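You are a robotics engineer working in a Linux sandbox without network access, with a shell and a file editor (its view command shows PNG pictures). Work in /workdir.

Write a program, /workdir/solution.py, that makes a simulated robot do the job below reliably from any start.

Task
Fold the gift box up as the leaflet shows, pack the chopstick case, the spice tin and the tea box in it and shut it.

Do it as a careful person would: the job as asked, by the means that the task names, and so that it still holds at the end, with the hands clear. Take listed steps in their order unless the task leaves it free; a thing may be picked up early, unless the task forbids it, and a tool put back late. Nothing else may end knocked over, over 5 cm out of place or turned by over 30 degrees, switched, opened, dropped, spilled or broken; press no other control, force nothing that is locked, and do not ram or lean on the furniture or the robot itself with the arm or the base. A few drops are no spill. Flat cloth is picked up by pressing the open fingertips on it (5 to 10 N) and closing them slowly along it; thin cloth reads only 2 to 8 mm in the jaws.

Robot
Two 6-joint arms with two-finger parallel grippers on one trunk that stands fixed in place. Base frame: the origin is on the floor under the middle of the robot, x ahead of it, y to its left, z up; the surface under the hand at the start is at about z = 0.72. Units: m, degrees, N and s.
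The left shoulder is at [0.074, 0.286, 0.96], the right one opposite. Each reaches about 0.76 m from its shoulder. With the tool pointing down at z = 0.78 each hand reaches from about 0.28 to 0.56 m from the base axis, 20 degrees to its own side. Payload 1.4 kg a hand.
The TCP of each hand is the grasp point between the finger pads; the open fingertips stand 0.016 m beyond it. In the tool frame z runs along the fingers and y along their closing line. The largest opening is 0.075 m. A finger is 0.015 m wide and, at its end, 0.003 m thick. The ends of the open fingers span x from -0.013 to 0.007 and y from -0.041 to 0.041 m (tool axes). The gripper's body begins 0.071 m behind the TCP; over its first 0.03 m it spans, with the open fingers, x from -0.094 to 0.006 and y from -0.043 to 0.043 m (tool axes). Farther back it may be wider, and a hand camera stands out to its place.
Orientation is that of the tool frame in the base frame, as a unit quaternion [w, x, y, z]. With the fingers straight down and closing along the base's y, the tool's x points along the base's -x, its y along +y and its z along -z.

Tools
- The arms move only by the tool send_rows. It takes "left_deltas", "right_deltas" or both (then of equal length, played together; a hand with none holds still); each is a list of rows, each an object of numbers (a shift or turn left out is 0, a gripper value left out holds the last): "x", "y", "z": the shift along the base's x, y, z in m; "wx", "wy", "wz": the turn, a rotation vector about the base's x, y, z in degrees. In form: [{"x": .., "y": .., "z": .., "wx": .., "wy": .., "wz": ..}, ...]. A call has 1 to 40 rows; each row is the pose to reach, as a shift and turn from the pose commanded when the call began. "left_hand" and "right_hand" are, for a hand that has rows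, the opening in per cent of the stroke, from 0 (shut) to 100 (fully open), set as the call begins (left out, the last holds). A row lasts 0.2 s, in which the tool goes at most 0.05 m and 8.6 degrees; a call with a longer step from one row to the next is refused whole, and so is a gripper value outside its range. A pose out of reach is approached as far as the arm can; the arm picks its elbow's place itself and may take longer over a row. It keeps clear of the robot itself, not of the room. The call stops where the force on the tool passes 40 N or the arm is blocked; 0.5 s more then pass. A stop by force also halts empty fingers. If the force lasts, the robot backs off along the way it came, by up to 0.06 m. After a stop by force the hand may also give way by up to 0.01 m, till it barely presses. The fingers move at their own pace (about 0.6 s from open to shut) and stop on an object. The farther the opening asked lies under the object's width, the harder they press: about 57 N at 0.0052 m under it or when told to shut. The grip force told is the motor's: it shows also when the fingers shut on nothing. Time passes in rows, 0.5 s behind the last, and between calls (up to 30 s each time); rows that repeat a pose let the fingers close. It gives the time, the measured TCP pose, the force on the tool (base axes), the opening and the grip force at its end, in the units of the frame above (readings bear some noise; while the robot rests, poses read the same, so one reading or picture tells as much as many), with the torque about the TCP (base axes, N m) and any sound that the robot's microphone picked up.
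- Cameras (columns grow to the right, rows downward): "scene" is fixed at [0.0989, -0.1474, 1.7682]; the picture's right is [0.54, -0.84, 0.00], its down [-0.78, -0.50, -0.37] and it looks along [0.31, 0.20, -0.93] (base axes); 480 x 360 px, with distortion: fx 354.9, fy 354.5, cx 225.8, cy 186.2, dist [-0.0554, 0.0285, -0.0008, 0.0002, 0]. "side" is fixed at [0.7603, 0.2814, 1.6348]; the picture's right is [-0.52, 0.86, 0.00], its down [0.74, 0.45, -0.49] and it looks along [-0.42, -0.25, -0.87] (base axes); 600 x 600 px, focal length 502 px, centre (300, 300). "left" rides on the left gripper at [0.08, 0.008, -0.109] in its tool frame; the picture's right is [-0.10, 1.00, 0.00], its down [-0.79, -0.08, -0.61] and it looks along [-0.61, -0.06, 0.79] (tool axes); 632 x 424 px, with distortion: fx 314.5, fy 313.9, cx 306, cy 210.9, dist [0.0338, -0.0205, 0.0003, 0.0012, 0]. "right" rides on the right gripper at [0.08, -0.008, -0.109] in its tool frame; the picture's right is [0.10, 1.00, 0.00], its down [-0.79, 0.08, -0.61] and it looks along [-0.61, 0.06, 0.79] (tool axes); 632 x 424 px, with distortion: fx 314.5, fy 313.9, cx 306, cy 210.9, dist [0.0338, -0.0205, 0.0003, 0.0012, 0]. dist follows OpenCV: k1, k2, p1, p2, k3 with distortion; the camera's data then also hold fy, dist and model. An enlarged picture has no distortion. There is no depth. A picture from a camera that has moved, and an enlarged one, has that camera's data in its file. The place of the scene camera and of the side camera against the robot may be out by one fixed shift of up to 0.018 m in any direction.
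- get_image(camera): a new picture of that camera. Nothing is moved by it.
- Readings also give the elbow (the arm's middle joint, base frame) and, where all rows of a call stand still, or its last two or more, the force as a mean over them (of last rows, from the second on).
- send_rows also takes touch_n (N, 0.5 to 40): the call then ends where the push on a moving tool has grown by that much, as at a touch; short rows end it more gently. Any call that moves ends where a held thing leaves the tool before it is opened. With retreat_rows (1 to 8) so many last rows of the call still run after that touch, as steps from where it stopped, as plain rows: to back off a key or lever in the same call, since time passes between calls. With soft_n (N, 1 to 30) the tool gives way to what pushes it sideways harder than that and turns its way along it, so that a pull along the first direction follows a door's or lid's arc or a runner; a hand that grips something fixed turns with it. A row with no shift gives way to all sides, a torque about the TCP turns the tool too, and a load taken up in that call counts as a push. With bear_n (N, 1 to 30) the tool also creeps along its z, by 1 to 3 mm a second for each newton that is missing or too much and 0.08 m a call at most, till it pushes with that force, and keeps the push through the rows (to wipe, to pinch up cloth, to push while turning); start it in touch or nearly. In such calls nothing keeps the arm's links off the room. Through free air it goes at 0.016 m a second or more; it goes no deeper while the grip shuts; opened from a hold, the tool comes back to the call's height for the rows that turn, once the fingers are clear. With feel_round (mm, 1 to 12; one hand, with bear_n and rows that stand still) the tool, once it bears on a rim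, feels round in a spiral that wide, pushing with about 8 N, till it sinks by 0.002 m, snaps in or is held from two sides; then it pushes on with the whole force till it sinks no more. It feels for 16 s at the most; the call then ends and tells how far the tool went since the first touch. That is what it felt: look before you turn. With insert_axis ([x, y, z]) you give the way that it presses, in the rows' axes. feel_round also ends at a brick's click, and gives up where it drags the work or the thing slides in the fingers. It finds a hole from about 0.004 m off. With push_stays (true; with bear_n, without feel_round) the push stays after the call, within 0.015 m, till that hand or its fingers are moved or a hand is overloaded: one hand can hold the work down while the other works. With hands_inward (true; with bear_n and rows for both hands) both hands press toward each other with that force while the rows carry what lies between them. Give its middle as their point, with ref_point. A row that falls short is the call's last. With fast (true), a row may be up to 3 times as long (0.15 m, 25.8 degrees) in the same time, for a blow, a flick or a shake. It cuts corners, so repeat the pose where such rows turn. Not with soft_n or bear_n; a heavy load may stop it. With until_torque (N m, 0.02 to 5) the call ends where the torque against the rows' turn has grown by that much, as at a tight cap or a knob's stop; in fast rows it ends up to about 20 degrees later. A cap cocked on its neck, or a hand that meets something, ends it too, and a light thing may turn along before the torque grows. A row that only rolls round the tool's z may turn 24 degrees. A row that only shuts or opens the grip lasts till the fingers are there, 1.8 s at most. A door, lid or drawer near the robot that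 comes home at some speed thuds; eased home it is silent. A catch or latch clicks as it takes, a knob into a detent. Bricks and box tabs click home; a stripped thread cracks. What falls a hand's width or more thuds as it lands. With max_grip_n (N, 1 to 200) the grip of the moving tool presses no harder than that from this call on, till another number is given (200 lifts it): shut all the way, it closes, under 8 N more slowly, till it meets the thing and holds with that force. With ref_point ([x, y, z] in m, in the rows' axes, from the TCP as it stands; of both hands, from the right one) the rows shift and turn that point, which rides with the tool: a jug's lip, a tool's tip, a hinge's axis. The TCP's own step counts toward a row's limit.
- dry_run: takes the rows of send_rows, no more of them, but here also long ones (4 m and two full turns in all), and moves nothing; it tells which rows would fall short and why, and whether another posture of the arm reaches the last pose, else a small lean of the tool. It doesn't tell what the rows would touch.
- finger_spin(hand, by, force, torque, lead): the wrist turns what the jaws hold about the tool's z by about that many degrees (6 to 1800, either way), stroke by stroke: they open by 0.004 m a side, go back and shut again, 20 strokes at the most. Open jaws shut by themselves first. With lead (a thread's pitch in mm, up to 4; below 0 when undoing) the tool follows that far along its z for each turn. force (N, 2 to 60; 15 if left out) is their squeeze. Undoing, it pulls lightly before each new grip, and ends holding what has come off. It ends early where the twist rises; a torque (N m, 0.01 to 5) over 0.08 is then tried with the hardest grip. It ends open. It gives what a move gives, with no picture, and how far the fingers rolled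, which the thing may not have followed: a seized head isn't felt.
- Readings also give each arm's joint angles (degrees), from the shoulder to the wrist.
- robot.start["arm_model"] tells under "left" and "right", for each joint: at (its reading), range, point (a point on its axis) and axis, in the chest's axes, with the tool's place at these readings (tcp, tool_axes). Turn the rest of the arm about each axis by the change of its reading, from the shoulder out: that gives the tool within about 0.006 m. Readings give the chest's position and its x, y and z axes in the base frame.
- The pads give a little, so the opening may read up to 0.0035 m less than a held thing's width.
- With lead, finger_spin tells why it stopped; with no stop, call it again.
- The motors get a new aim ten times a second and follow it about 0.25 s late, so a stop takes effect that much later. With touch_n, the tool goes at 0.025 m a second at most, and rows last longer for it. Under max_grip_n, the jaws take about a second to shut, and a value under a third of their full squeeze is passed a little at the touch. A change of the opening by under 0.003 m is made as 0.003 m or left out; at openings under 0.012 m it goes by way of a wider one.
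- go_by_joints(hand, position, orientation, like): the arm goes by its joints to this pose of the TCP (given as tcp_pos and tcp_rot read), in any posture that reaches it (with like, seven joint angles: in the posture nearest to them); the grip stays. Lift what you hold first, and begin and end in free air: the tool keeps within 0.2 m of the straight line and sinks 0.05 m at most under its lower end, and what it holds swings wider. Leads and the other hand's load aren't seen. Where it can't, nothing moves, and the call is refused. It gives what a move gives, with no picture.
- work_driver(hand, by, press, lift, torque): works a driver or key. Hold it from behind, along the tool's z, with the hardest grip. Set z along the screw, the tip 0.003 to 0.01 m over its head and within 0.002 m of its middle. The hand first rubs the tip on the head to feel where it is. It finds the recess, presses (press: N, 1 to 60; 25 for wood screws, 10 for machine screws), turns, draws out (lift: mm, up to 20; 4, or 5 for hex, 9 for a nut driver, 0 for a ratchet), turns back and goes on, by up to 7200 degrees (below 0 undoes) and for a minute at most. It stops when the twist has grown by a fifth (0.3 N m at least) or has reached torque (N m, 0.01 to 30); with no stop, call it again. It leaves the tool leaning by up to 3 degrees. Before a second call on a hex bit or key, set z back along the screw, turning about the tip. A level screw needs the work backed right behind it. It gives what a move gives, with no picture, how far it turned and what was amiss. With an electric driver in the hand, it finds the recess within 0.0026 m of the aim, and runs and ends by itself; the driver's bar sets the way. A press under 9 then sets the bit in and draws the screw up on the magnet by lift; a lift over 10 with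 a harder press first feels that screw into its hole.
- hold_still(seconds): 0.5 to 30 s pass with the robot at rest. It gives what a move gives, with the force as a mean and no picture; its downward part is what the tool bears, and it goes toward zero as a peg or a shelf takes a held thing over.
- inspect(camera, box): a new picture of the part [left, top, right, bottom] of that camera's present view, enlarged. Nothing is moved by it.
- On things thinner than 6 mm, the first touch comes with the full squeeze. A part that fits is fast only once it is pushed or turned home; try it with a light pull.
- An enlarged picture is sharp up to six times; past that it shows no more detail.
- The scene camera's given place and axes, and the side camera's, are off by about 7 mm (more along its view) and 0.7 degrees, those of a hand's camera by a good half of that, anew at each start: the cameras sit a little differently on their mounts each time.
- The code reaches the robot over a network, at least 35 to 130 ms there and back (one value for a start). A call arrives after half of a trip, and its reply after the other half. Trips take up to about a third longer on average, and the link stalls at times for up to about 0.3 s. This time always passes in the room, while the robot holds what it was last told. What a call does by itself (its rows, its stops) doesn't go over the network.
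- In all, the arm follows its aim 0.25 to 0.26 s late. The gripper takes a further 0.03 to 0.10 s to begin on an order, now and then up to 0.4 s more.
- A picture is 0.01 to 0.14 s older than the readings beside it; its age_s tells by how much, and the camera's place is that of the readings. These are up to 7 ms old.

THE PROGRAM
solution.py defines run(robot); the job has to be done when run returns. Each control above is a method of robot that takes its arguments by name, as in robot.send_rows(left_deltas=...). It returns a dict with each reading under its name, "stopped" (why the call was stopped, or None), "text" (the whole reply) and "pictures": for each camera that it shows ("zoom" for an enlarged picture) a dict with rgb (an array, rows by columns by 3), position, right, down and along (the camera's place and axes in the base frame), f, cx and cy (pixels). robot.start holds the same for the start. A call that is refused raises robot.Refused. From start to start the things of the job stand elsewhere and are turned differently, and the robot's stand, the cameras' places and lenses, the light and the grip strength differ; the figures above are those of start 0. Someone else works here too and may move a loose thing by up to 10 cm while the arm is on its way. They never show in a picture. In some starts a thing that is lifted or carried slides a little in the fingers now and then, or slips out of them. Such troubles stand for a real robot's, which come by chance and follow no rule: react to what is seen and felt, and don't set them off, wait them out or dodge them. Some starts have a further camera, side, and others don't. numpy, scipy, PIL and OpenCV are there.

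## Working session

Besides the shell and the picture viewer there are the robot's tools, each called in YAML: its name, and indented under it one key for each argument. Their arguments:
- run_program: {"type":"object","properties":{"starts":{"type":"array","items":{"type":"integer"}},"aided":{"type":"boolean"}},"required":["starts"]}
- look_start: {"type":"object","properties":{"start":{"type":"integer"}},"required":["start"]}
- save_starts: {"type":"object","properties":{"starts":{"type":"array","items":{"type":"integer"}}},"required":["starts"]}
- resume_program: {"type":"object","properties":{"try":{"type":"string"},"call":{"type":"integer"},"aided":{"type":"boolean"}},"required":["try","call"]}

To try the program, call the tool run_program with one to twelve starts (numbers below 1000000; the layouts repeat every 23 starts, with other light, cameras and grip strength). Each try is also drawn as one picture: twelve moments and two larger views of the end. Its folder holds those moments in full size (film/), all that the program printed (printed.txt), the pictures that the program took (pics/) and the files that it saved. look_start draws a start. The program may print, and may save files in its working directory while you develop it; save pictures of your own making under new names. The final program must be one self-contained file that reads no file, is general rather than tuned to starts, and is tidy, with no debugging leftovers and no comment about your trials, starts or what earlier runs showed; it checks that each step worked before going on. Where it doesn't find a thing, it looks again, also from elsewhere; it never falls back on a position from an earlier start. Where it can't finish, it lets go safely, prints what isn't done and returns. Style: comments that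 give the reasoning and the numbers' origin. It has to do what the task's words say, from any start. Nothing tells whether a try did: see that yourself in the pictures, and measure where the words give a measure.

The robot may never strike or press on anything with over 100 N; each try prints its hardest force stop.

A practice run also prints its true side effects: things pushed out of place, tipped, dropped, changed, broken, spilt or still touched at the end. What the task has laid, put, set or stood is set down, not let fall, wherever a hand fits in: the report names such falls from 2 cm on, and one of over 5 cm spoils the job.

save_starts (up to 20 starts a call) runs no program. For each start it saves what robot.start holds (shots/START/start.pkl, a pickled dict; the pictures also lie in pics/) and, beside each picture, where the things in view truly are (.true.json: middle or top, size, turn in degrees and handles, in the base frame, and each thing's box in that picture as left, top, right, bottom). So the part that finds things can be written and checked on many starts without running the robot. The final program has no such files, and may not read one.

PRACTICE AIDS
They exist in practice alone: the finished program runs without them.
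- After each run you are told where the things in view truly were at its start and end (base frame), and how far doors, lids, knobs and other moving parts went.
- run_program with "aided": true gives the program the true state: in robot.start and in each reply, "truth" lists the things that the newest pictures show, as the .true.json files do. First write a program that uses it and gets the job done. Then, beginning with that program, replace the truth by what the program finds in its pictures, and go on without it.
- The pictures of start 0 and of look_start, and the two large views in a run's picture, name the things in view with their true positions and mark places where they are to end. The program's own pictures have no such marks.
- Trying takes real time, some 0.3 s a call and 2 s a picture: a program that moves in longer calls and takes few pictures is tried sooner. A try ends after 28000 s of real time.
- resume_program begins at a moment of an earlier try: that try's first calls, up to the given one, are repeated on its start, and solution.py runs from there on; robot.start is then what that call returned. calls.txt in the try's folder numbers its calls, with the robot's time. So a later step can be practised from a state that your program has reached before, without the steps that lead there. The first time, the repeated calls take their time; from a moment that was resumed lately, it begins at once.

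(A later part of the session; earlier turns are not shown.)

```bash
cd /workdir && ls src && wc -l src/*.py && cmp solution.py final_116.py && echo same
```

```text
a_geometry.py
b
b_shapes.py
c_vision.py
cmp
d_arm.py
dbg.py
e_rig.py
ed.py
f
f_goods.py
fake.py
fin
g_job.py
h_run.py
he
it
l
mk
off.py
p
s
sl
t1.py
t10.py
t11.py
t12.py
t13.py
t14.py
t15.py
t16.py
t17.py
t2.py
t3.py
t4.py
t5.py
t6.py
t7.py
t8.py
t9.py
x.py
x2.py
   108 src/a_geometry.py
   110 src/b_shapes.py
   253 src/c_vision.py
   181 src/d_arm.py
   103 src/dbg.py
   366 src/e_rig.py
     7 src/ed.py
   188 src/f_goods.py
    14 src/fake.py
   662 src/g_job.py
    20 src/h_run.py
    20 src/off.py
    12 src/t1.py
    14 src/t10.py
     9 src/t11.py
    10 src/t12.py
    16 src/t13.py
     9 src/t14.py
     8 src/t15.py
    11 src/t16.py
    23 src/t17.py
    21 src/t2.py
    14 src/t3.py
    18 src/t4.py
    31 src/t5.py
    18 src/t6.py
    10 src/t7.py
    19 src/t8.py
     6 src/t9.py
     8 src/x.py
     5 src/x2.py
  2294 total
same
```

```bash
cd /workdir && cat src/f_goods.py
```

```text
# ------------------------------------------------------------------------------------------------------------ the items

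class Packer(Rig):
    """Finds and carries the three items."""
    # The middle of each item's top in the box, in mm, and its turn. All in one layer they would leave no room for
    # the fingers, so the tin and the tea box lie side by side and the case across them, 25 mm under the rim.
    PLACES = {'spice tin': ((-31, 4, 20), 90), 'tea box': ((31, 4, 20), 90), 'chopstick case': ((0, 10, 37), 0)}
    # By so much the hand leans along the item as it packs it, which keeps the wrist off the upright lid.
    LEAN = {'spice tin': 30, 'tea box': 30, 'chopstick case': 0}

    def spot(self, item, views, half):
        """Look for an item up to half from its pose, and note where it is. Tells whether it was seen."""
        # In the box its sides are too dark to show, so they are folded away under its top.
        shape = item.posed(angles=dict.fromkeys(item.panels, -150)) if self.in_box(item) else item
        guess, score = search(views, shape, (half, half), range(-90, 90, 6), .002, self.box)
        # Glare can lead the search astray, so the fit also begins from the old pose.
        seen = max((fit(views, first, (12, 8, 4, 3), screen=self.box) for first in (guess, shape)),
                   key=lambda fitted: fitted.points)
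        log('#%d spot' % self.calls, item.name, score, seen.points, seen.share, item_error(self, seen))
        # Anything else has a score below 0; 12 points are 5 cm of edge, more than any one end.
        if score + seen.share > .45 and seen.share > .25 and seen.points > 12:
            self.items[item.name] = item.posed(seen.T)
            return True
        return False

    def find(self, name, hands=()):
        """Look where the item was last seen, then over the whole table, then from either hand at two places."""
        item = self.items[name]
        if item.T is not None and self.spot(item, [self.zoom(item, .05)] + [self.look(a.hand) for a in hands], .05):
            return self.items[name]
        self.park()
        anywhere = item.posed(pose((.5, 0, TABLE + item.height)))
        for a, place in [(None, None)] + [(a, vec(.4, -a.s * y, TABLE)) for y in (0, .35) for a in self.both]:
            view = self.watch(a, place) if a else self.look('scene')
            guess = search([view], anywhere, (.35, .62), range(0, 180, 10))[0]
            if self.spot(guess, [view if a else self.zoom(guess, .05)], .04):
                return self.items[name]
        raise Failed(f'the {name} is not to be seen')

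    def can_hold(self, a, item, T):
        return (min(a.room(T), a.room(raised(T, .05))) > 4
                and self.gauge(a, item.width + .028, item.name)(a.solve(T)[0])[[0, 2]].min() > -.002)

    def grasps(self, item, leans):
        """The arms that can take an item across its width, the nearer first, each with its pose in the item's frame.

        The fingertips end 6 mm over the table, and their pads' middle lies 2 mm off the tool's axis.
        """
        for lean in leans:
            options = [(a, pose((.006 - item.height) * UP, axes(-UP, vec(way)) @ rotm((0, -lean, 0))) @ pose(mm(2)))
                       for a in self.both for way in (1, -1)]
            options.sort(key=lambda o: 300 * norm(o[0].outward(item.T[:3, 3])) - o[0].room(item.T @ o[1]))
            yield from ((a, grasp) for a, grasp in options if self.can_hold(a, item, item.T @ grasp))

    def take(self, a, item, grasp):
        """Hover with 14 mm to spare at each finger, look again, and lift. 12 N carry it and don't crush a carton."""
        self.reach(a, raised(item.T @ grasp, .045), item.width + .028)
        seen = self.find(item.name, [a])
        if np.greater(gap(item.T, seen.T), (.02, 10)).any():
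            raise Failed(f'the {item.name} has been moved')
        # The hand's camera looks along the item, so it corrects only the turn and the place across it.
        T = seen.T @ pose(vec((inv(seen.T) @ item.T)[0, 3])) @ grasp
        self.reach(a, raised(T, .025))
        self.move({a: T}, .05)
        self.grip(a, 12)
        log('width', a.width * 1e3)
        if abs(a.width - item.width) > .006:
            raise Failed(f'the {item.name} was not caught')
        a.load, a.source = item.posed(inv(grasp)), T
        self.items[item.name] = Item(item.name)
        self.move({a: raised(T, .025)}, .08)
        say(self, 'taken')

    def slide(self, a):
        """See how far the load has slid lengthwise in the jaws. Gives the hand's shift that makes up for it."""
        views, before = [self.look(a.hand)], a.load.T
        held = a.load.posed(a.tip @ before)
        seen = fit(views, search(views, held, (.024, .024), [0], .002)[0], (12, 8, 4), (.01, .002, .004, 0, 6, 2))
        log('slide', seen.points, seen.share, (inv(held.T) @ seen.T)[:3, 3] * 1e3, rotv(inv(held.T) @ seen.T))
        if seen.share > .4:  # the walls leave the hand 15 mm to shift in
            a.load = a.load.posed(before @ pose(vec(np.clip((inv(held.T) @ seen.T)[0, 3], -.015, .015))))
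        return before @ inv(a.load.T)

    def put(self, a, T, height):
        """Set the load down from this height over the hand's pose T, and open by only 4 mm a side.

        It aims 2 mm short. A hand that pressed would sink as it opens, and drag along what lies under the load.
        """
        self.reach(a, raised(T, height))
        if not a.laden:
            raise Failed(f'the {a.load.name} has slipped out')
        T = T @ self.slide(a)
        say(self, 'over')
        self.move({a: [raised(T, height), raised(T, .008)]}, .07, rest=0)
        self.move({a: raised(T, .002)}, .02, rest=2)
        item, a.load = a.load.posed(T @ a.load.T), None
        self.set_jaws(a, item.width + .008, rest=3)
        say(self, 'put')
        self.move({a: raised(T, height + .01)}, .07)
        self.items[item.name] = item

    def pull(self, item, goal):
        """Draw an item that no hand can grasp toward goal, under the shut fingertips: 5 N down and 3 N along."""
        p = item.T[:3, 3]
        a = min(self.both, key=lambda arm: norm(arm.outward(p)))
        out, way = unit(a.outward(p)), unit(goal - p)
        options = [pose(p, axes(lean * out - UP, -out)) for lean in (.1, .4, .6, .8, 1)]
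        T = next((T for T in options if a.room(raised(T, .03)) > 4), options[-1])
        self.reach(a, raised(T, .025), 0)
        if norm(self.find(item.name, [a]).T[:3, 3] - p) < .008:
            shift, force = pose(way * min(norm(goal - p), .15)), 3 * way - 5 * UP
            self.move({a: [T, (T, -5 * UP)]}, .03)
            self.move({a: [(T, force), (shift @ T, force), shift @ T, raised(shift @ T, .04)]}, .06)
            self.items[item.name] = item.posed(shift @ item.T)
            say(self, 'pulled')
        self.park(a)

    def in_way(self, item, spare=0):
        """Whether it lies where the hands will fold, or within the flat box's half diagonal of its way to the site."""
        points = item.cloud()
        near = (abs(points[:, 1] - self.site[1]) < .335) & (points[:, 0] < self.site[0] + .13)
        if self.box.angle['back wall'] > 45:
            return near.any()
        track = np.linspace(apply(self.box.T, mm(0, 45)), self.site, 8)
        return near.any() or norm(points[:, None] - track, axis=2).min() < .255 + spare

    def set_aside(self, item):
        """Bring an item to the nearest free spot beside the work from which it can be packed later."""
        others = cKDTree(np.vstack([t.cloud() for t in (self.box, *self.items.values())
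                                    if t.T is not None and t.name != item.name]))
        (near, right, left), spots = self.bounds, []
        for x, y, yaw in itertools.product(np.arange(.36, .55, .03), (-.45, -.37, .37, .45), (0, 180)):
            spot = item.posed(pose(self.home + (x, y, TABLE + item.height), rotm(yaw * UP)))
            points = spot.cloud()
            margin = min(points[:, 0].min() - near, points[:, 1].min() - right, left - points[:, 1].max())
            if margin > .015 and not self.in_way(spot, .01) and others.query(points)[0].min() > .025:
                spots.append(spot)
        spots.sort(key=lambda there: np.dot(gap(there.T, item.T), (1, .001)))
        if not spots:
            raise Failed(f'there is no room for the {item.name}')
        for a, grasp in self.grasps(item, (15, 30, 0, -20)):
            for spot in spots:
                if self.can_hold(a, item, spot.T @ grasp) and any(self.grasps(spot, [self.LEAN[item.name]])):
                    self.take(a, item, grasp)
                    self.put(a, spot.T @ grasp, .025)
                    return self.park(a)
        self.pull(item, spots[0].T[:3, 3])

    def clear(self):
        """Set aside what is in the way of the folding, the outermost first."""
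        for _ in range(8):
            blocking = [item for item in map(self.find, GOODS) if self.in_way(item)]
            if not blocking:
                return
            self.set_aside(max(blocking, key=lambda item: abs(item.T[1, 3])))
        raise Failed('the items are still in the way')

    def in_box(self, item):
        return len(self.locked) == 2 and (abs(apply(inv(self.box.T), item.T[:3, 3])) < mm(80, 50, 60)).all()

    def pack(self, name):
        """Lay an item in its place in the box, and see that it lies there."""
        for _ in range(4):
            item = self.find(name)
            if self.in_box(item):
                return
            a, grasp = next(self.grasps(item, [self.LEAN[name]]), (None, None))
            if a:
                break
            self.set_aside(item)
        else:
            raise Failed(f'the {name} cannot be grasped')
        self.take(a, item, grasp)
        self.locate()
        middle, yaw = self.PLACES[name]
        way = np.sign(grasp[0, 0])
        place = pose(mm(*middle), rotm(-way * yaw * UP))
        if not yaw:  # the case lies along the lid, so it is rolled with the hand, about its lower front edge
            place = turn(mm(0, -4, 20), vec(1), 15) @ place @ turn(vec(0), UP, 180 * (way != a.s))
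        self.put(a, self.box.T @ place @ grasp, .098 - place[2, 3])  # its underside passes 18 mm over the rim
        self.park(a)
        self.locate()
        self.items[name] = item.posed(self.box.T @ pose(mm(*middle), rotm(yaw * UP)))
        if not self.in_box(self.find(name)):
            raise Failed(f'the {name} does not lie inside the box')
        log('packed', apply(inv(self.box.T), self.items[name].T[:3, 3]) * 1e3)
```

```bash
cd /workdir && ls runs/116_start1030 runs/116_start1030/pics runs/116_start1030/film && cat runs/116_start1030/printed.txt && sed -n 80,125p runs/116_start1030/calls.txt | cut -c1-220
```

```text
runs/116_start1030:
calls.txt
film
film.png
pics
printed.txt
solution.py

runs/116_start1030/film:
00_0s.png
01_5s.png
02_19s.png
03_45s.png
04_63s.png
05_88s.png
06_98s.png
07_117s.png
08_139s.png
09_168s.png
10_199s.png
11_223s.png

runs/116_start1030/pics:
000_left.json
000_left.png
000_right.json
000_right.png
000_scene.json
000_scene.png
000_side.json
000_side.png
002_scene.json
002_scene.png
003_zoom.json
003_zoom.png
004_scene.json
004_scene.png
005_zoom.json
005_zoom.png
006_scene.json
006_scene.png
007_zoom.json
007_zoom.png
008_scene.json
008_scene.png
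009_zoom.json
009_zoom.png
012_left.json
012_left.png
014_left.json
014_left.png
017_left.json
017_left.png
019_left.json
019_left.png
022_left.json
022_left.png
024_left.json
024_left.png
027_left.json
027_left.png
030_zoom.json
030_zoom.png
033_right.json
033_right.png
035_right.json
035_right.png
038_right.json
038_right.png
040_right.json
040_right.png
043_right.json
043_right.png
045_right.json
045_right.png
048_right.json
048_right.png
052_right.json
052_right.png
055_zoom.json
055_zoom.png
056_zoom.json
056_zoom.png
057_zoom.json
057_zoom.png
058_zoom.json
058_zoom.png
061_zoom.json
061_zoom.png
062_right.json
062_right.png
072_right.json
072_right.png
079_zoom.json
079_zoom.png
080_zoom.json
080_zoom.png
081_zoom.json
081_zoom.png
084_zoom.json
084_zoom.png
085_left.json
085_left.png
100_zoom.json
100_zoom.png
101_scene.json
101_scene.png
102_zoom.json
102_zoom.png
103_zoom.json
103_zoom.png
104_zoom.json
104_zoom.png
106_zoom.json
106_zoom.png
107_left.json
107_left.png
114_zoom.json
114_zoom.png
115_zoom.json
115_zoom.png
116_zoom.json
116_zoom.png
117_zoom.json
117_zoom.png
120_zoom.json
120_zoom.png
121_left.json
121_left.png
135_zoom.json
135_zoom.png
136_zoom.json
136_zoom.png
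137_zoom.json
137_zoom.png
138_zoom.json
138_zoom.png
140_zoom.json
140_zoom.png
141_left.json
141_left.png
154_zoom.json
154_zoom.png
155_zoom.json
155_zoom.png
156_zoom.json
156_zoom.png
157_zoom.json
157_zoom.png
159_zoom.json
159_zoom.png
160_left.json
160_left.png
edges: stopped in row 8 (left hand): the held thing left the tool; the commanded pose is now the measured one
edges: the chopstick case has been moved
edges: the chopstick case was not caught
edges: the chopstick case was not caught
edges: the chopstick case was not caught
Not done: raise the ends of the flat box; fold up the front and the back wall; fold in the left ears; fold in the right ears; roll in the right side wall; roll in the left side wall; pack the spice tin; pack the tea box; pack the chopstick case; clear the way for the flaps; fold the right wing; fold the left wing; fold the tuck flap; shut the lid
80 134.9 s send_rows
81 138.5 s send_rows
82 138.6 s inspect
83 138.8 s get_image
84 139.0 s inspect
85 139.2 s inspect
86 139.4 s inspect
87 143.6 s send_rows
88 143.8 s inspect
89 143.9 s get_image
90 145.1 s send_rows
91 147.2 s send_rows
92 148.8 s send_rows
93 150.0 s send_rows
94 154.0 s send_rows
95 154.1 s inspect
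96 154.3 s inspect
97 154.5 s inspect
98 154.8 s inspect
99 158.8 s send_rows
100 159.0 s inspect
101 159.1 s get_image
102 160.4 s send_rows
103 161.8 s send_rows
104 163.2 s send_rows
105 164.4 s send_rows
106 165.6 s send_rows
107 166.8 s send_rows
108 167.8 s send_rows
109 169.9 s send_rows
110 171.5 s send_rows
111 172.9 s send_rows
112 176.8 s send_rows
113 176.9 s inspect
114 177.1 s inspect
115 177.3 s inspect
116 177.6 s inspect
117 181.6 s send_rows
118 181.7 s inspect
119 181.8 s get_image
120 183.1 s send_rows
121 184.5 s send_rows
122 186.1 s send_rows
123 187.6 s send_rows
124 188.8 s send_rows
125 189.8 s send_rows
```

```bash
cd /workdir && cat src/a_geometry.py src/b_shapes.py src/c_vision.py
```

```text
"""Fold the gift box, pack the chopstick case, the spice tin and the tea box in it, and shut it.

The leaflet's order is: front and back wall up, the four ears in, each side wall up and rolled over its ears till
its two tabs click, then the lid's wings and tuck flap, and the lid down. The items go in once the walls are locked.

Three things shape the program:
* The hands lie some mm and up to 6 degrees from where they are read, and the scene camera up to 18 mm. So the flat
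  box, whose outline is known, serves as a target that brings both arms and the cameras into one frame.
* The joints are soft and the force readings are mostly friction. So a force is not felt for: it is set, by
  commanding each joint beyond its place by torque over stiffness.
* A crease keeps only about half of its fold. So each panel is folded far past the angle at which it is to stand.

Units are m, degrees, N and s; numbers that go through mm() or Job.at() are mm. A pose is a 4 x 4 matrix. The box's
frame has its origin under the middle of its base, x along its length, y toward the lid and z up.
"""
import contextlib
import copy
import heapq
import itertools
import re

import cv2
import numpy as np
from scipy import ndimage
from scipy.optimize import least_squares
from scipy.spatial import ConvexHull, cKDTree
from scipy.spatial.transform import Rotation

rad, deg, norm = np.radians, np.degrees, np.linalg.norm
UP = np.array([0, 0, 1.])
TABLE = .72    # height of the table top, from the robot's description
STROKE = .075  # largest opening of the jaws, likewise


class Failed(Exception):
    """A step did not work."""


# ------------------------------------------------------------------------------------------------------------- geometry

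def vec(*v):
    """A vector; coordinates that are left out are 0."""
    return np.array(v + (0,) * (3 - len(v)), float)


def mm(*v):
    return vec(*v) / 1e3


def unit(v):
    return np.asarray(v, float) / (norm(v, axis=-1, keepdims=True) + 1e-12)


def cos_sin(degrees):
    return np.cos(rad(degrees)), np.sin(rad(degrees))


def rotm(degrees):
    """The matrix of a rotation vector."""
    return cv2.Rodrigues(rad(np.asarray(degrees, float)))[0]


def rotv(R):
    """The rotation vector of a matrix or pose."""
    return deg(Rotation.from_matrix(R[:3, :3]).as_rotvec())


def axes(z, x):
    """The rotation with this z axis whose x axis comes nearest to x."""
    z = unit(z)
    x = unit(x - z * np.dot(x, z))
    return np.column_stack([x, np.cross(z, x), z])


def pose(p, R=np.eye(3)):
    T = np.eye(4)
    T[:3, :3], T[:3, 3] = R, p
    return T


def turn(point, axis, degrees):
    """The motion that turns about an axis through a point."""
    R = rotm(np.multiply(axis, degrees))
    return pose(point - R @ point, R)


def inv(T):
    return pose(-T[:3, :3].T @ T[:3, 3], T[:3, :3].T)


def apply(T, p):
    return np.asarray(p, float) @ T[:3, :3].T + T[:3, 3]


def blend(A, B, t):
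    """The pose at the share t of the way from A to B."""
    return pose(A[:3, 3] + t * (B - A)[:3, 3], rotm(t * rotv(B @ inv(A))) @ A[:3, :3])


def gap(A, B):
    """Distance and angle between two poses."""
    return norm((A - B)[:3, 3]), norm(rotv(A @ inv(B)))


def raised(T, height):
    return pose(height * UP) @ T


# --------------------------------------------------------------------------------------------------- the things' shapes

def mirrored(half):
    """An outline from its right half."""
    return half + [(-x, y) for x, y in half[::-1] if x]


SIDE = {-1: 'left', 1: 'right'}
ENDS = 'front', 'back'

# The box's cutting pattern in mm, measured on the flat card. For each panel: the panel that it hangs on, the way
# that it points from that hinge, and its outline.
PANELS = {
    'base': (None, (0, 0), mirrored([(90.7, -56), (90.7, 56)])),
    'front wall': ('base', (0, -1), mirrored([(0, -107), (5, -108.2), (9, -111.7), (11, -117.6), (88.4, -117.6),
                                              (88.4, -56)])),
    'back wall': ('base', (0, 1), mirrored([(88.4, 56), (88.4, 117.9)])),
    'lid': ('back wall', (0, 1), mirrored([(82.6, 117.9), (82.6, 227.6)])),
    'tuck flap': ('lid', (0, 1), mirrored([(78.6, 227.6), (78.6, 261), (76.9, 269.3), (72.2, 276.4), (65, 281.1),
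                                           (56.6, 282.8)]))}
PANELS.update({
    f'{side} {name}': (parent, (s, 0), [(s * x, y) for x, y in outline][::s])
    for s, side in SIDE.items() for name, parent, outline in (
        ('front ear', 'front wall',
         [(88.4, -115.8), (116, -114), (140, -100.3), (140, -63), (137, -58.7), (88.4, -58.5)]),
        ('back ear', 'back wall', [(88.4, 58.5), (137, 58.7), (140, 63), (140, 100.3), (116, 114), (88.4, 115.8)]),
        ('outer wall', 'base', [(90.7, -56.3), (152.7, -56.6), (152.7, 56.6), (90.7, 56.3)]),
        ('wall top', f'{side} outer wall', [(152.7, -53.7), (157.6, -53.7), (157.6, 53.7), (152.7, 53.7)]),
        ('inner wall', f'{side} wall top', [(157.6, -53.7), (218, -50.5), (218, 50.5), (157.6, 53.7)]),
        ('lid wing', 'lid', [(82.6, 119.5), (95, 122.3), (102.8, 126.4), (109.6, 131.5), (117.5, 139.4),
                             (124.6, 148.3), (131, 157), (136, 166), (136, 203), (82.6, 222)]))})
CARD = 1.6  # the card's thickness in mm

# Length, width and height of the items in mm. They are red, yellow and green.
GOODS = {'chopstick case': (130, 28, 17), 'spice tin': (70, 44, 18), 'tea box': (80, 46, 18)}


class Solid:
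    """Flat panels joined by hinges. T is its pose, None until it has been seen; angle tells how each is folded."""

    def __init__(self, name, panels, thick, angle):
        self.name, self.panels, self.thick = name, panels, thick / 1e3
        self.T, self.angle = None, dict.fromkeys(panels, angle)
        self.points, self.share, self.information = 0, 0, None  # how well it was seen, as told by fit()
        outlines = [np.array(outline) / 1e3 for _, _, outline in panels.values()]
        self.corners = [np.c_[outline, [self.thick / 2] * len(outline)] for outline in outlines]
        self.hulls = [ConvexHull(outline).equations for outline in outlines]
        # Points every 4 mm along the edges are for seeing it, points every 10 mm on the faces for keeping clear.
        rim, skin = [], []
        for k, corners in enumerate(self.corners):
            for a, b in zip(corners, np.roll(corners, -1, 0)):
                n = int(norm(b - a) / .004)
                rim += [(k, a + (b - a) * (i + .5) / n, np.cross(unit(b - a), UP)) for i in range(n)]
            xs, ys, zs = [np.linspace(c.min(), c.max(), int(np.ptp(c) / .01) + 2) for c in corners.T]
            skin += [(k, (x, y, zs[0])) for x in xs for y in ys]
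        self.rim, self.skin = ([np.array(column) for column in zip(*rows)] for rows in (rim, skin))
        # An edge with no panel beyond it is a cut. Unlike a crease, it shows the card's pale core.
        beyond = self.rim[1] + .0005 * self.rim[2]
        self.cut = ~np.any([self.within(hull, beyond) for hull in self.hulls], 0)

    @staticmethod
    def within(hull, points):
        return (points[:, :2] @ hull[:, :2].T + hull[:, 2]).max(1) < 0

    def posed(self, T=None, angles=()):
        """A copy with another pose, other hinge angles or both."""
        other = copy.copy(self)
        other.T, other.angle = self.T if T is None else T, {**self.angle, **dict(angles)}
        return other

    def frames(self):
        """For each panel, the pose that takes it from the flat pattern to its place."""
        frames = {}
        for name, (parent, out, outline) in self.panels.items():
            hinge = mm(*out) * min(np.dot(outline, out)) + self.thick / 2 * UP
            frames[name] = frames.get(parent, self.T) @ turn(hinge, (out[1], -out[0], 0), self.angle[name])
        return frames

    def place(self, panels, points):
        """Where points of the pattern are, given the number of each one's panel."""
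        F = np.array(list(self.frames().values()))[panels]
        return np.einsum('nij,nj->ni', F[:, :3, :3], points) + F[:, :3, 3]

    def cloud(self):
        return self.place(*self.skin)

    def hit(self, eye, rays):
        """How far along each ray, in its own lengths, the first panel is met."""
        first = np.full(len(rays), np.inf)
        for F, hull in zip(self.frames().values(), self.hulls):
            origin, way = apply(inv(F), eye), rays @ F[:3, :3]
            t = (self.thick / 2 - origin[2]) / (way[:, 2] + 1e-12)
            first = np.where((t > 0) & (t < first) & self.within(hull, origin + t[:, None] * way), t, first)
        return first


class Item(Solid):
    """A block: a top face with four sides folded down from it. T lies in the middle of the top."""

    def __init__(self, name):
        x, y, h = np.multiply(GOODS[name], (.5, .5, 1))
        panels = {'top': (None, (0, 0), mirrored([(x, -y), (x, y)]))}
        for s in (-1, 1):
            panels['end', s] = ('top', (s, 0), s * np.array([(x, -y), (x + h, -y), (x + h, y), (x, y)]))
            panels['flank', s] = ('top', (0, s), s * np.array(mirrored([(x, y), (x, y + h)])))
        super().__init__(name, panels, 0, -90)
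        self.length, self.width, self.height = mm(*GOODS[name])
        self.spine = np.outer(np.linspace(-.5, .5, 9), vec(self.length - self.width))  # for a row of spheres over it


# --------------------------------------------------------------------------------------------------------------- seeing

class View:
    """A picture and the pose T of its camera (x right, y down, z along). clear is 0 where an arm is in the way."""

    def __init__(self, picture):
        self.rgb = cv2.GaussianBlur(picture['rgb'].astype('f4'), (0, 0), .8)  # takes out the grain
        self.size = np.array(self.rgb.shape[1::-1])
        self.T = pose(picture['position'], axes(picture['along'], picture['right']))
        self.f = np.array([picture['f'], picture.get('fy', picture['f'])])
        self.centre = np.array([picture['cx'], picture['cy']]) - .5  # array indices count from a pixel's middle
        self.dist = np.asarray(picture.get('dist', np.zeros(5)), float)
        self.clear = np.ones(self.rgb.shape[:2], 'f4')
        self.warmth = self.tint = self.red = None

    def project(self, points, T=None):
        """OpenCV's lens model, capped so that points far outside the picture don't fold back into it."""
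        X = apply(inv(self.T if T is None else T), points)
        x, y = (X[..., i] / np.maximum(X[..., 2], 1e-3) for i in (0, 1))
        r = np.minimum(x * x + y * y, 2)
        k1, k2, p1, p2, _ = self.dist
        k, xy = 1 + k1 * r + k2 * r * r, np.clip(2 * x * y, -2, 2)
        return self.centre + self.f * np.stack([x * k + p1 * xy + p2 * (r + 2 * np.minimum(x * x, 2)),
                                                y * k + p2 * xy + p1 * (r + 2 * np.minimum(y * y, 2))], -1)

    def rays(self, pixels):
        flat = cv2.undistortPoints(((pixels - self.centre) / self.f).reshape(-1, 1, 2), np.eye(3), self.dist)
        return unit(np.c_[flat[:, 0], np.ones(len(flat))]) @ self.T[:3, :3].T

    @staticmethod
    def at(image, pixels):
        """The image's values between pixels; 0 outside it."""
        return ndimage.map_coordinates(image, [pixels[..., 1], pixels[..., 0]], order=1, output='f4')

    def wood(self):
        """The table's colour in this camera: the median of what is clearly redder than blue in front of the robot."""
        pixels = self.project(table_grid(vec(.55, 0, TABLE), (.25, .45), .01))
        colours = np.stack([self.at(self.rgb[..., i], pixels) for i in range(3)], -1)
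        colours = colours[colours[..., 0] > 1.6 * colours[..., 2] + 5]
        if len(colours) < 50:
            raise Failed('the table is not in view')
        return np.median(colours, 0)

    def balance(self, wood):
        """Take out the camera's brightness and cast by giving the wood its usual colour, and make three maps.

        warmth is below 0 on the blue card, .25 on the tea box, .45 on wood and over .5 on the tin. tint is 0 both on
        wood and on grey, so glare keeps its sign: below -.06 on the case, over .03 on the tin and the tea box. Being
        ratios, neither minds shadow. red is linear in the light, so a blurred edge lies where it is steepest.
        """
        r, g, b = cv2.split((self.rgb * (1, .67, .37) / wood).astype('f4'))
        self.warmth = (r - b) / (r + b + .05)
        self.tint = (g - .476 * r - .524 * b) / (r + g + b + .15)
        self.red = r - .5 * b

    def hide(self, centres, radii):
        """Mark what an arm's spheres cover."""
        ring = np.transpose(cos_sin(np.arange(0, 360, 30)))
        for centre, radius in zip(centres, radii):
            if apply(inv(self.T), centre)[2] > radius + .015:
                across = axes(centre - self.T[:3, 3], self.T[:3, 0])[:, :2]
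                outline = self.project(centre + radius * ring @ across.T)
                cv2.fillPoly(self.clear, [np.clip(outline, -9999, 9999).astype('i4')], 0)

    def colour(self, thing):
        """From 1, where a pixel has this thing's colour (see balance), to -1, where it surely has not."""
        if not isinstance(thing, Item):
            return np.interp(self.warmth, (-.15, .02, .15, .3), (1, 0, 0, -1))
        if thing.name == 'chopstick case':
            level = np.where(self.warmth > .1, np.interp(self.tint, (-.09, -.02), (1, -1)), -1)
        else:
            own = (-1, -.3, -.3, 1) if thing.name == 'spice tin' else (1, 1, 1, -.3)
            level = np.minimum(np.interp(self.tint + .1 * np.maximum(self.warmth - .6, 0), (.01, .045), (-1, 1)),
                               np.interp(self.warmth, (.1, .15, .415, .425), own))
        # Closing by 5 mm fills in the lettering on the labels.
        stroke = 2 * round(.0025 * self.f[0] / norm((self.T - thing.T)[:3, 3])) + 1
        return cv2.morphologyEx(level, cv2.MORPH_CLOSE, np.ones((stroke, stroke)))

    def find_edges(self, thing, pixels, normals, outline, reach):
        """Along each normal, within reach: how many pixels off the thing's colour ends, and whether it does.

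        The lines are sampled every half pixel. Colours are compared 3 pixels to either side, beyond the blur.
        """
        steps = np.arange(-reach - 3, reach + 3.1, .5)
        lines = pixels[:, None] + steps[:, None] * normals[:, None]
        if isinstance(thing, Item):
            level = -self.at(self.colour(thing), lines)
            valid = (level[:, :-12] < .2) & (level[:, 12:] > .5)
        else:
            # Beyond the outline lies wood. A cut in front of more card is only a thin pale line.
            level, warmth = self.at(self.red, lines), self.at(self.warmth, lines)
            inner, outer = warmth[:, :-12], warmth[:, 12:]
            valid = (inner < 0) & np.where(outline[:, None], outer > .15, warmth[:, 8:-4] > inner + .05)
        # Take the steepest rise, the nearer the better, and place it by a parabola through three samples.
        slope, steps = level[:, 7:-5] - level[:, 5:-7], steps[6:-6]
        peak = slope >= ndimage.maximum_filter1d(slope, 3, mode='constant', cval=np.inf)
        score = slope * (valid & peak) * (1 - .5 * (steps / reach) ** 2)
        best = np.clip(score.argmax(1), 1, len(steps) - 2)
        a, b, c = (slope[np.arange(len(best)), best + i] for i in (-1, 0, 1))
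        return steps[best] + np.clip((a - c) / np.minimum(a - 2 * b + c, -1e-9), -2, 2) / 4, score.max(1) > .006

    def edges(self, thing, screen=None):
        """The edge points of thing that neither it, an arm nor the solid screen hides.

        Gives for each its panel, its place in the pattern, its pixel, its normal and whether it is on the outline.
        """
        (panels, points, outward), eye = thing.rim, self.T[:3, 3]
        P = thing.place(panels, points)
        out, face = ((thing.place(panels, points + d) - P) for d in (outward, UP))
        facing, front = ((unit(eye - P) * d).sum(1) for d in (out, face))
        pixels = self.project(P)
        along = unit(self.project(P + 1e-3 * np.cross(face, out)) - pixels)
        normals = along[:, ::-1] * (-1, 1) * np.sign(front)[:, None]
        inner = P - .0015 * out - eye
        seen = (thing.hit(eye, inner) > 1 - 1e-6) & (self.at(self.clear, pixels) > .99) & (abs(front) > .05)
        if screen:
            seen &= screen.hit(eye, P + .003 * (out + UP) - eye) > 1
        # On the outline, rays just beyond the edge and 2 mm farther out both miss the thing.
        outline = np.isinf(thing.hit(eye, self.rays(pixels + 1.5 * normals))) & np.isinf(
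            thing.hit(eye, self.rays(pixels + (3 + .002 * self.f[0] / norm(inner, axis=1))[:, None] * normals)))
        use = seen & (outline | thing.cut & (facing > .3) & (thing.thick > 0))
        # The blue ends at the face that is turned to the camera, half a card's thickness off the panel's middle.
        points = points + np.outer(np.sign(front) * ~(outline & (facing > 0)), thing.thick / 2 * UP)
        panels, points = panels[use], points[use]
        return panels, points, self.project(thing.place(panels, points)), normals[use], outline[use]


def table_grid(centre, half, step):
    """A level grid of points that reaches half[0] along x and half[1] along y to either side of centre."""
    x, y = (np.arange(-round(h / step), round(h / step) + 1) * step for h in half)
    return centre + np.stack(np.meshgrid(x, y, 0, indexing='ij'), -1)[:, :, 0]


def search(views, thing, half, yaws, step=.003, screen=None):
    """Slide and turn thing over the table to where it covers most of its colour. Gives it and that mean colour.

    Each picture and the thing's silhouette are cast on a level plane, where sliding is a plain correlation.
    """
    centre = thing.T[:3, 3]
    faces = [apply(F, corners) for F, corners in zip(thing.frames().values(), thing.corners)]
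    size = round(1.2 * norm(np.vstack(faces) - centre, axis=1).max() / step) + 4
    grid = table_grid(centre, np.add(half, size * step), step)
    maps = [view.at(view.colour(thing) * view.clear, view.project(grid)) for view in views]
    for view, seen in zip(views, maps):
        if screen:
            seen *= screen.hit(view.T[:3, 3], grid.reshape(-1, 3) - view.T[:3, 3]).reshape(seen.shape) > 1
    best = -np.inf, None
    for yaw in yaws:
        spin, total = turn(centre, UP, yaw), 0
        for view, seen in zip(views, maps):
            eye, shadow = view.T[:3, 3], np.zeros((2 * size + 1,) * 2, 'f4')
            for face in faces:
                rays = apply(spin, face) - eye
                cast = eye - centre + rays * (centre[2] - eye[2]) / np.minimum(rays[:, 2:], -.01)
                cv2.fillPoly(shadow, [np.round(cast[:, 1::-1] / step + size).astype('i4')], 1)
            total = total + cv2.matchTemplate(seen, shadow, cv2.TM_CCORR) / shadow.sum()
        i, j = np.unravel_index(total.argmax(), total.shape)
        if total[i, j] > best[0]:
            best = total[i, j], pose(grid[i + size, j + size] - centre) @ spin @ thing.T
    return thing.posed(best[1]), best[0]


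def scan(views, box, ranges):
    """The box with those of the guessed hinge angles that the pictures bear out best.

    Edge points that show count for a guess, less .4 for each that should, so that neither hiding an edge nor showing
    many pays. So does each 5 mm cell of card that the guess covers, and each cell of wood counts against it.
    """
    cards = [view.colour(box) * view.clear / (.005 * view.f[0] / norm((view.T - box.T)[:3, 3])) ** 2 for view in views]

    def agreement(other):
        total = 0
        for view, card in zip(views, cards):
            _, _, pixels, normals, outline = view.edges(other)
            offset, found = view.find_edges(other, pixels, normals, outline, 4)
            shadow = np.zeros_like(view.clear)
            for F, corners in zip(other.frames().values(), other.corners):
                cv2.fillPoly(shadow, [view.project(apply(F, corners)).round().astype('i4')], 1)
            total += found @ (1 - (offset / 6) ** 2) - .4 * outline.sum() + (shadow * card).sum()
        return total

    guesses = (dict(zip(ranges, angles)) for angles in itertools.product(*ranges.values()))
    return max(box, *(box.posed(angles=angles) for angles in guesses), key=agreement)


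def fit(views, thing, reaches, loose=(.02, .02, 0, 0, 0, 10), hinges=(), camera=(0,) * 6, screen=None):
    """Pull the model's edges onto those in the pictures, looking ever fewer pixels (reaches) to either side.

    loose and camera tell by how much the thing and the camera may be off, as a shift and a turn; 0 holds that
    coordinate. The named hinges may be off by some 5 degrees. The model that comes back tells how many edge points
    lie within 2 pixels, their share of its outline, and the information matrix of what was free.
    """
    spread = np.r_[camera, loose, [5] * len(hinges)]
    free, mounts = np.flatnonzero(spread), [view.T for view in views]

    def model(x):
        d = np.zeros(len(spread))
        d[free] = x * spread[free]
        angles = {name: thing.angle[name] + change for name, change in zip(hinges, d[12:])}
        return thing.posed(thing.T @ pose(d[6:9], rotm(d[9:12])), angles), pose(d[:3], rotm(d[3:6]))

    x = np.zeros(len(free))
    for reach in reaches:
        now, nudge = model(x)
        probes = [model(x + 1e-3 * e) for e in np.eye(len(x))]
        rows = []
        for view, mount in zip(views, mounts):
            view.T = mount @ nudge
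            panels, points, pixels, normals, outline = view.edges(now, screen)
            J = np.stack([((view.project(other.place(panels, points), mount @ shift) - pixels) * normals).sum(1)
                          for other, shift in probes], 1) * 1e3
            rows.append((J, outline, *view.find_edges(now, pixels, normals, outline, reach)))
        J, outline, offset, found = map(np.concatenate, zip(*rows))
        # Reweighted least squares. The prior counts tenfold, as the errors of neighbouring points go together.
        change, noise = 0 * x, max(reach / 4, .7)
        for _ in range(8):
            weight = found / noise ** 2 / (1 + ((offset - J @ change) / noise) ** 2) ** (1 if reach > 12 else 2)
            information = J.T @ (J * weight[:, None])
            change = np.linalg.solve(information + 10 * np.eye(len(x)), J.T @ (weight * offset) - 10 * x)
        x = x + change
    now, nudge = model(x)
    for view, mount in zip(views, mounts):
        view.T = mount @ nudge
    good = found & (abs(offset - J @ change) < 2)
    now.points, now.share = good.sum(), good[outline].sum() / max(outline.sum(), 1)
    now.information = information / np.outer(spread[free], spread[free])
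    return now


def table_bounds(view):
    """Least x, least y and greatest y of the table top, which stands square to the robot.

    An edge is a line along most of which the wood gives way to something a fifth darker: the floor. Where none
    shows, the table is trusted only as far as wood is seen.
    """
    grid = table_grid(vec(.4, 0, TABLE), (.32, .85), .004)
    pixels = view.project(grid)
    light = np.log(np.maximum(view.at(view.red, pixels), 0) + .05)
    usable = view.at(view.clear, pixels) > .99
    wood = usable & (view.at(view.warmth, pixels) > .3)
    x, y = grid[:, 0, 0], grid[0, :, 1]
    bounds = []
    for axis, way, allowed, band in ((0, 3, x < .42, abs(y) < .4), (1, 3, y < -.3, x > .36), (1, -3, y > .3, x > .36)):
        valid = np.roll(wood, -way, axis) & np.roll(usable, way, axis)
        drop = valid & (np.roll(light, -way, axis) - np.roll(light, way, axis) > .25)
        count, hits = (np.compress(band, m, 1 - axis).sum(1 - axis) for m in (valid, drop))
        share = ndimage.uniform_filter1d(hits / (count + 10), 5) * allowed
        places = (x, y)[axis]
        seen = places[count > 10]
        bounds.append(places[share.argmax()] if share.max() > .5 else seen.min() if way > 0 else seen.max())
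    return bounds
```

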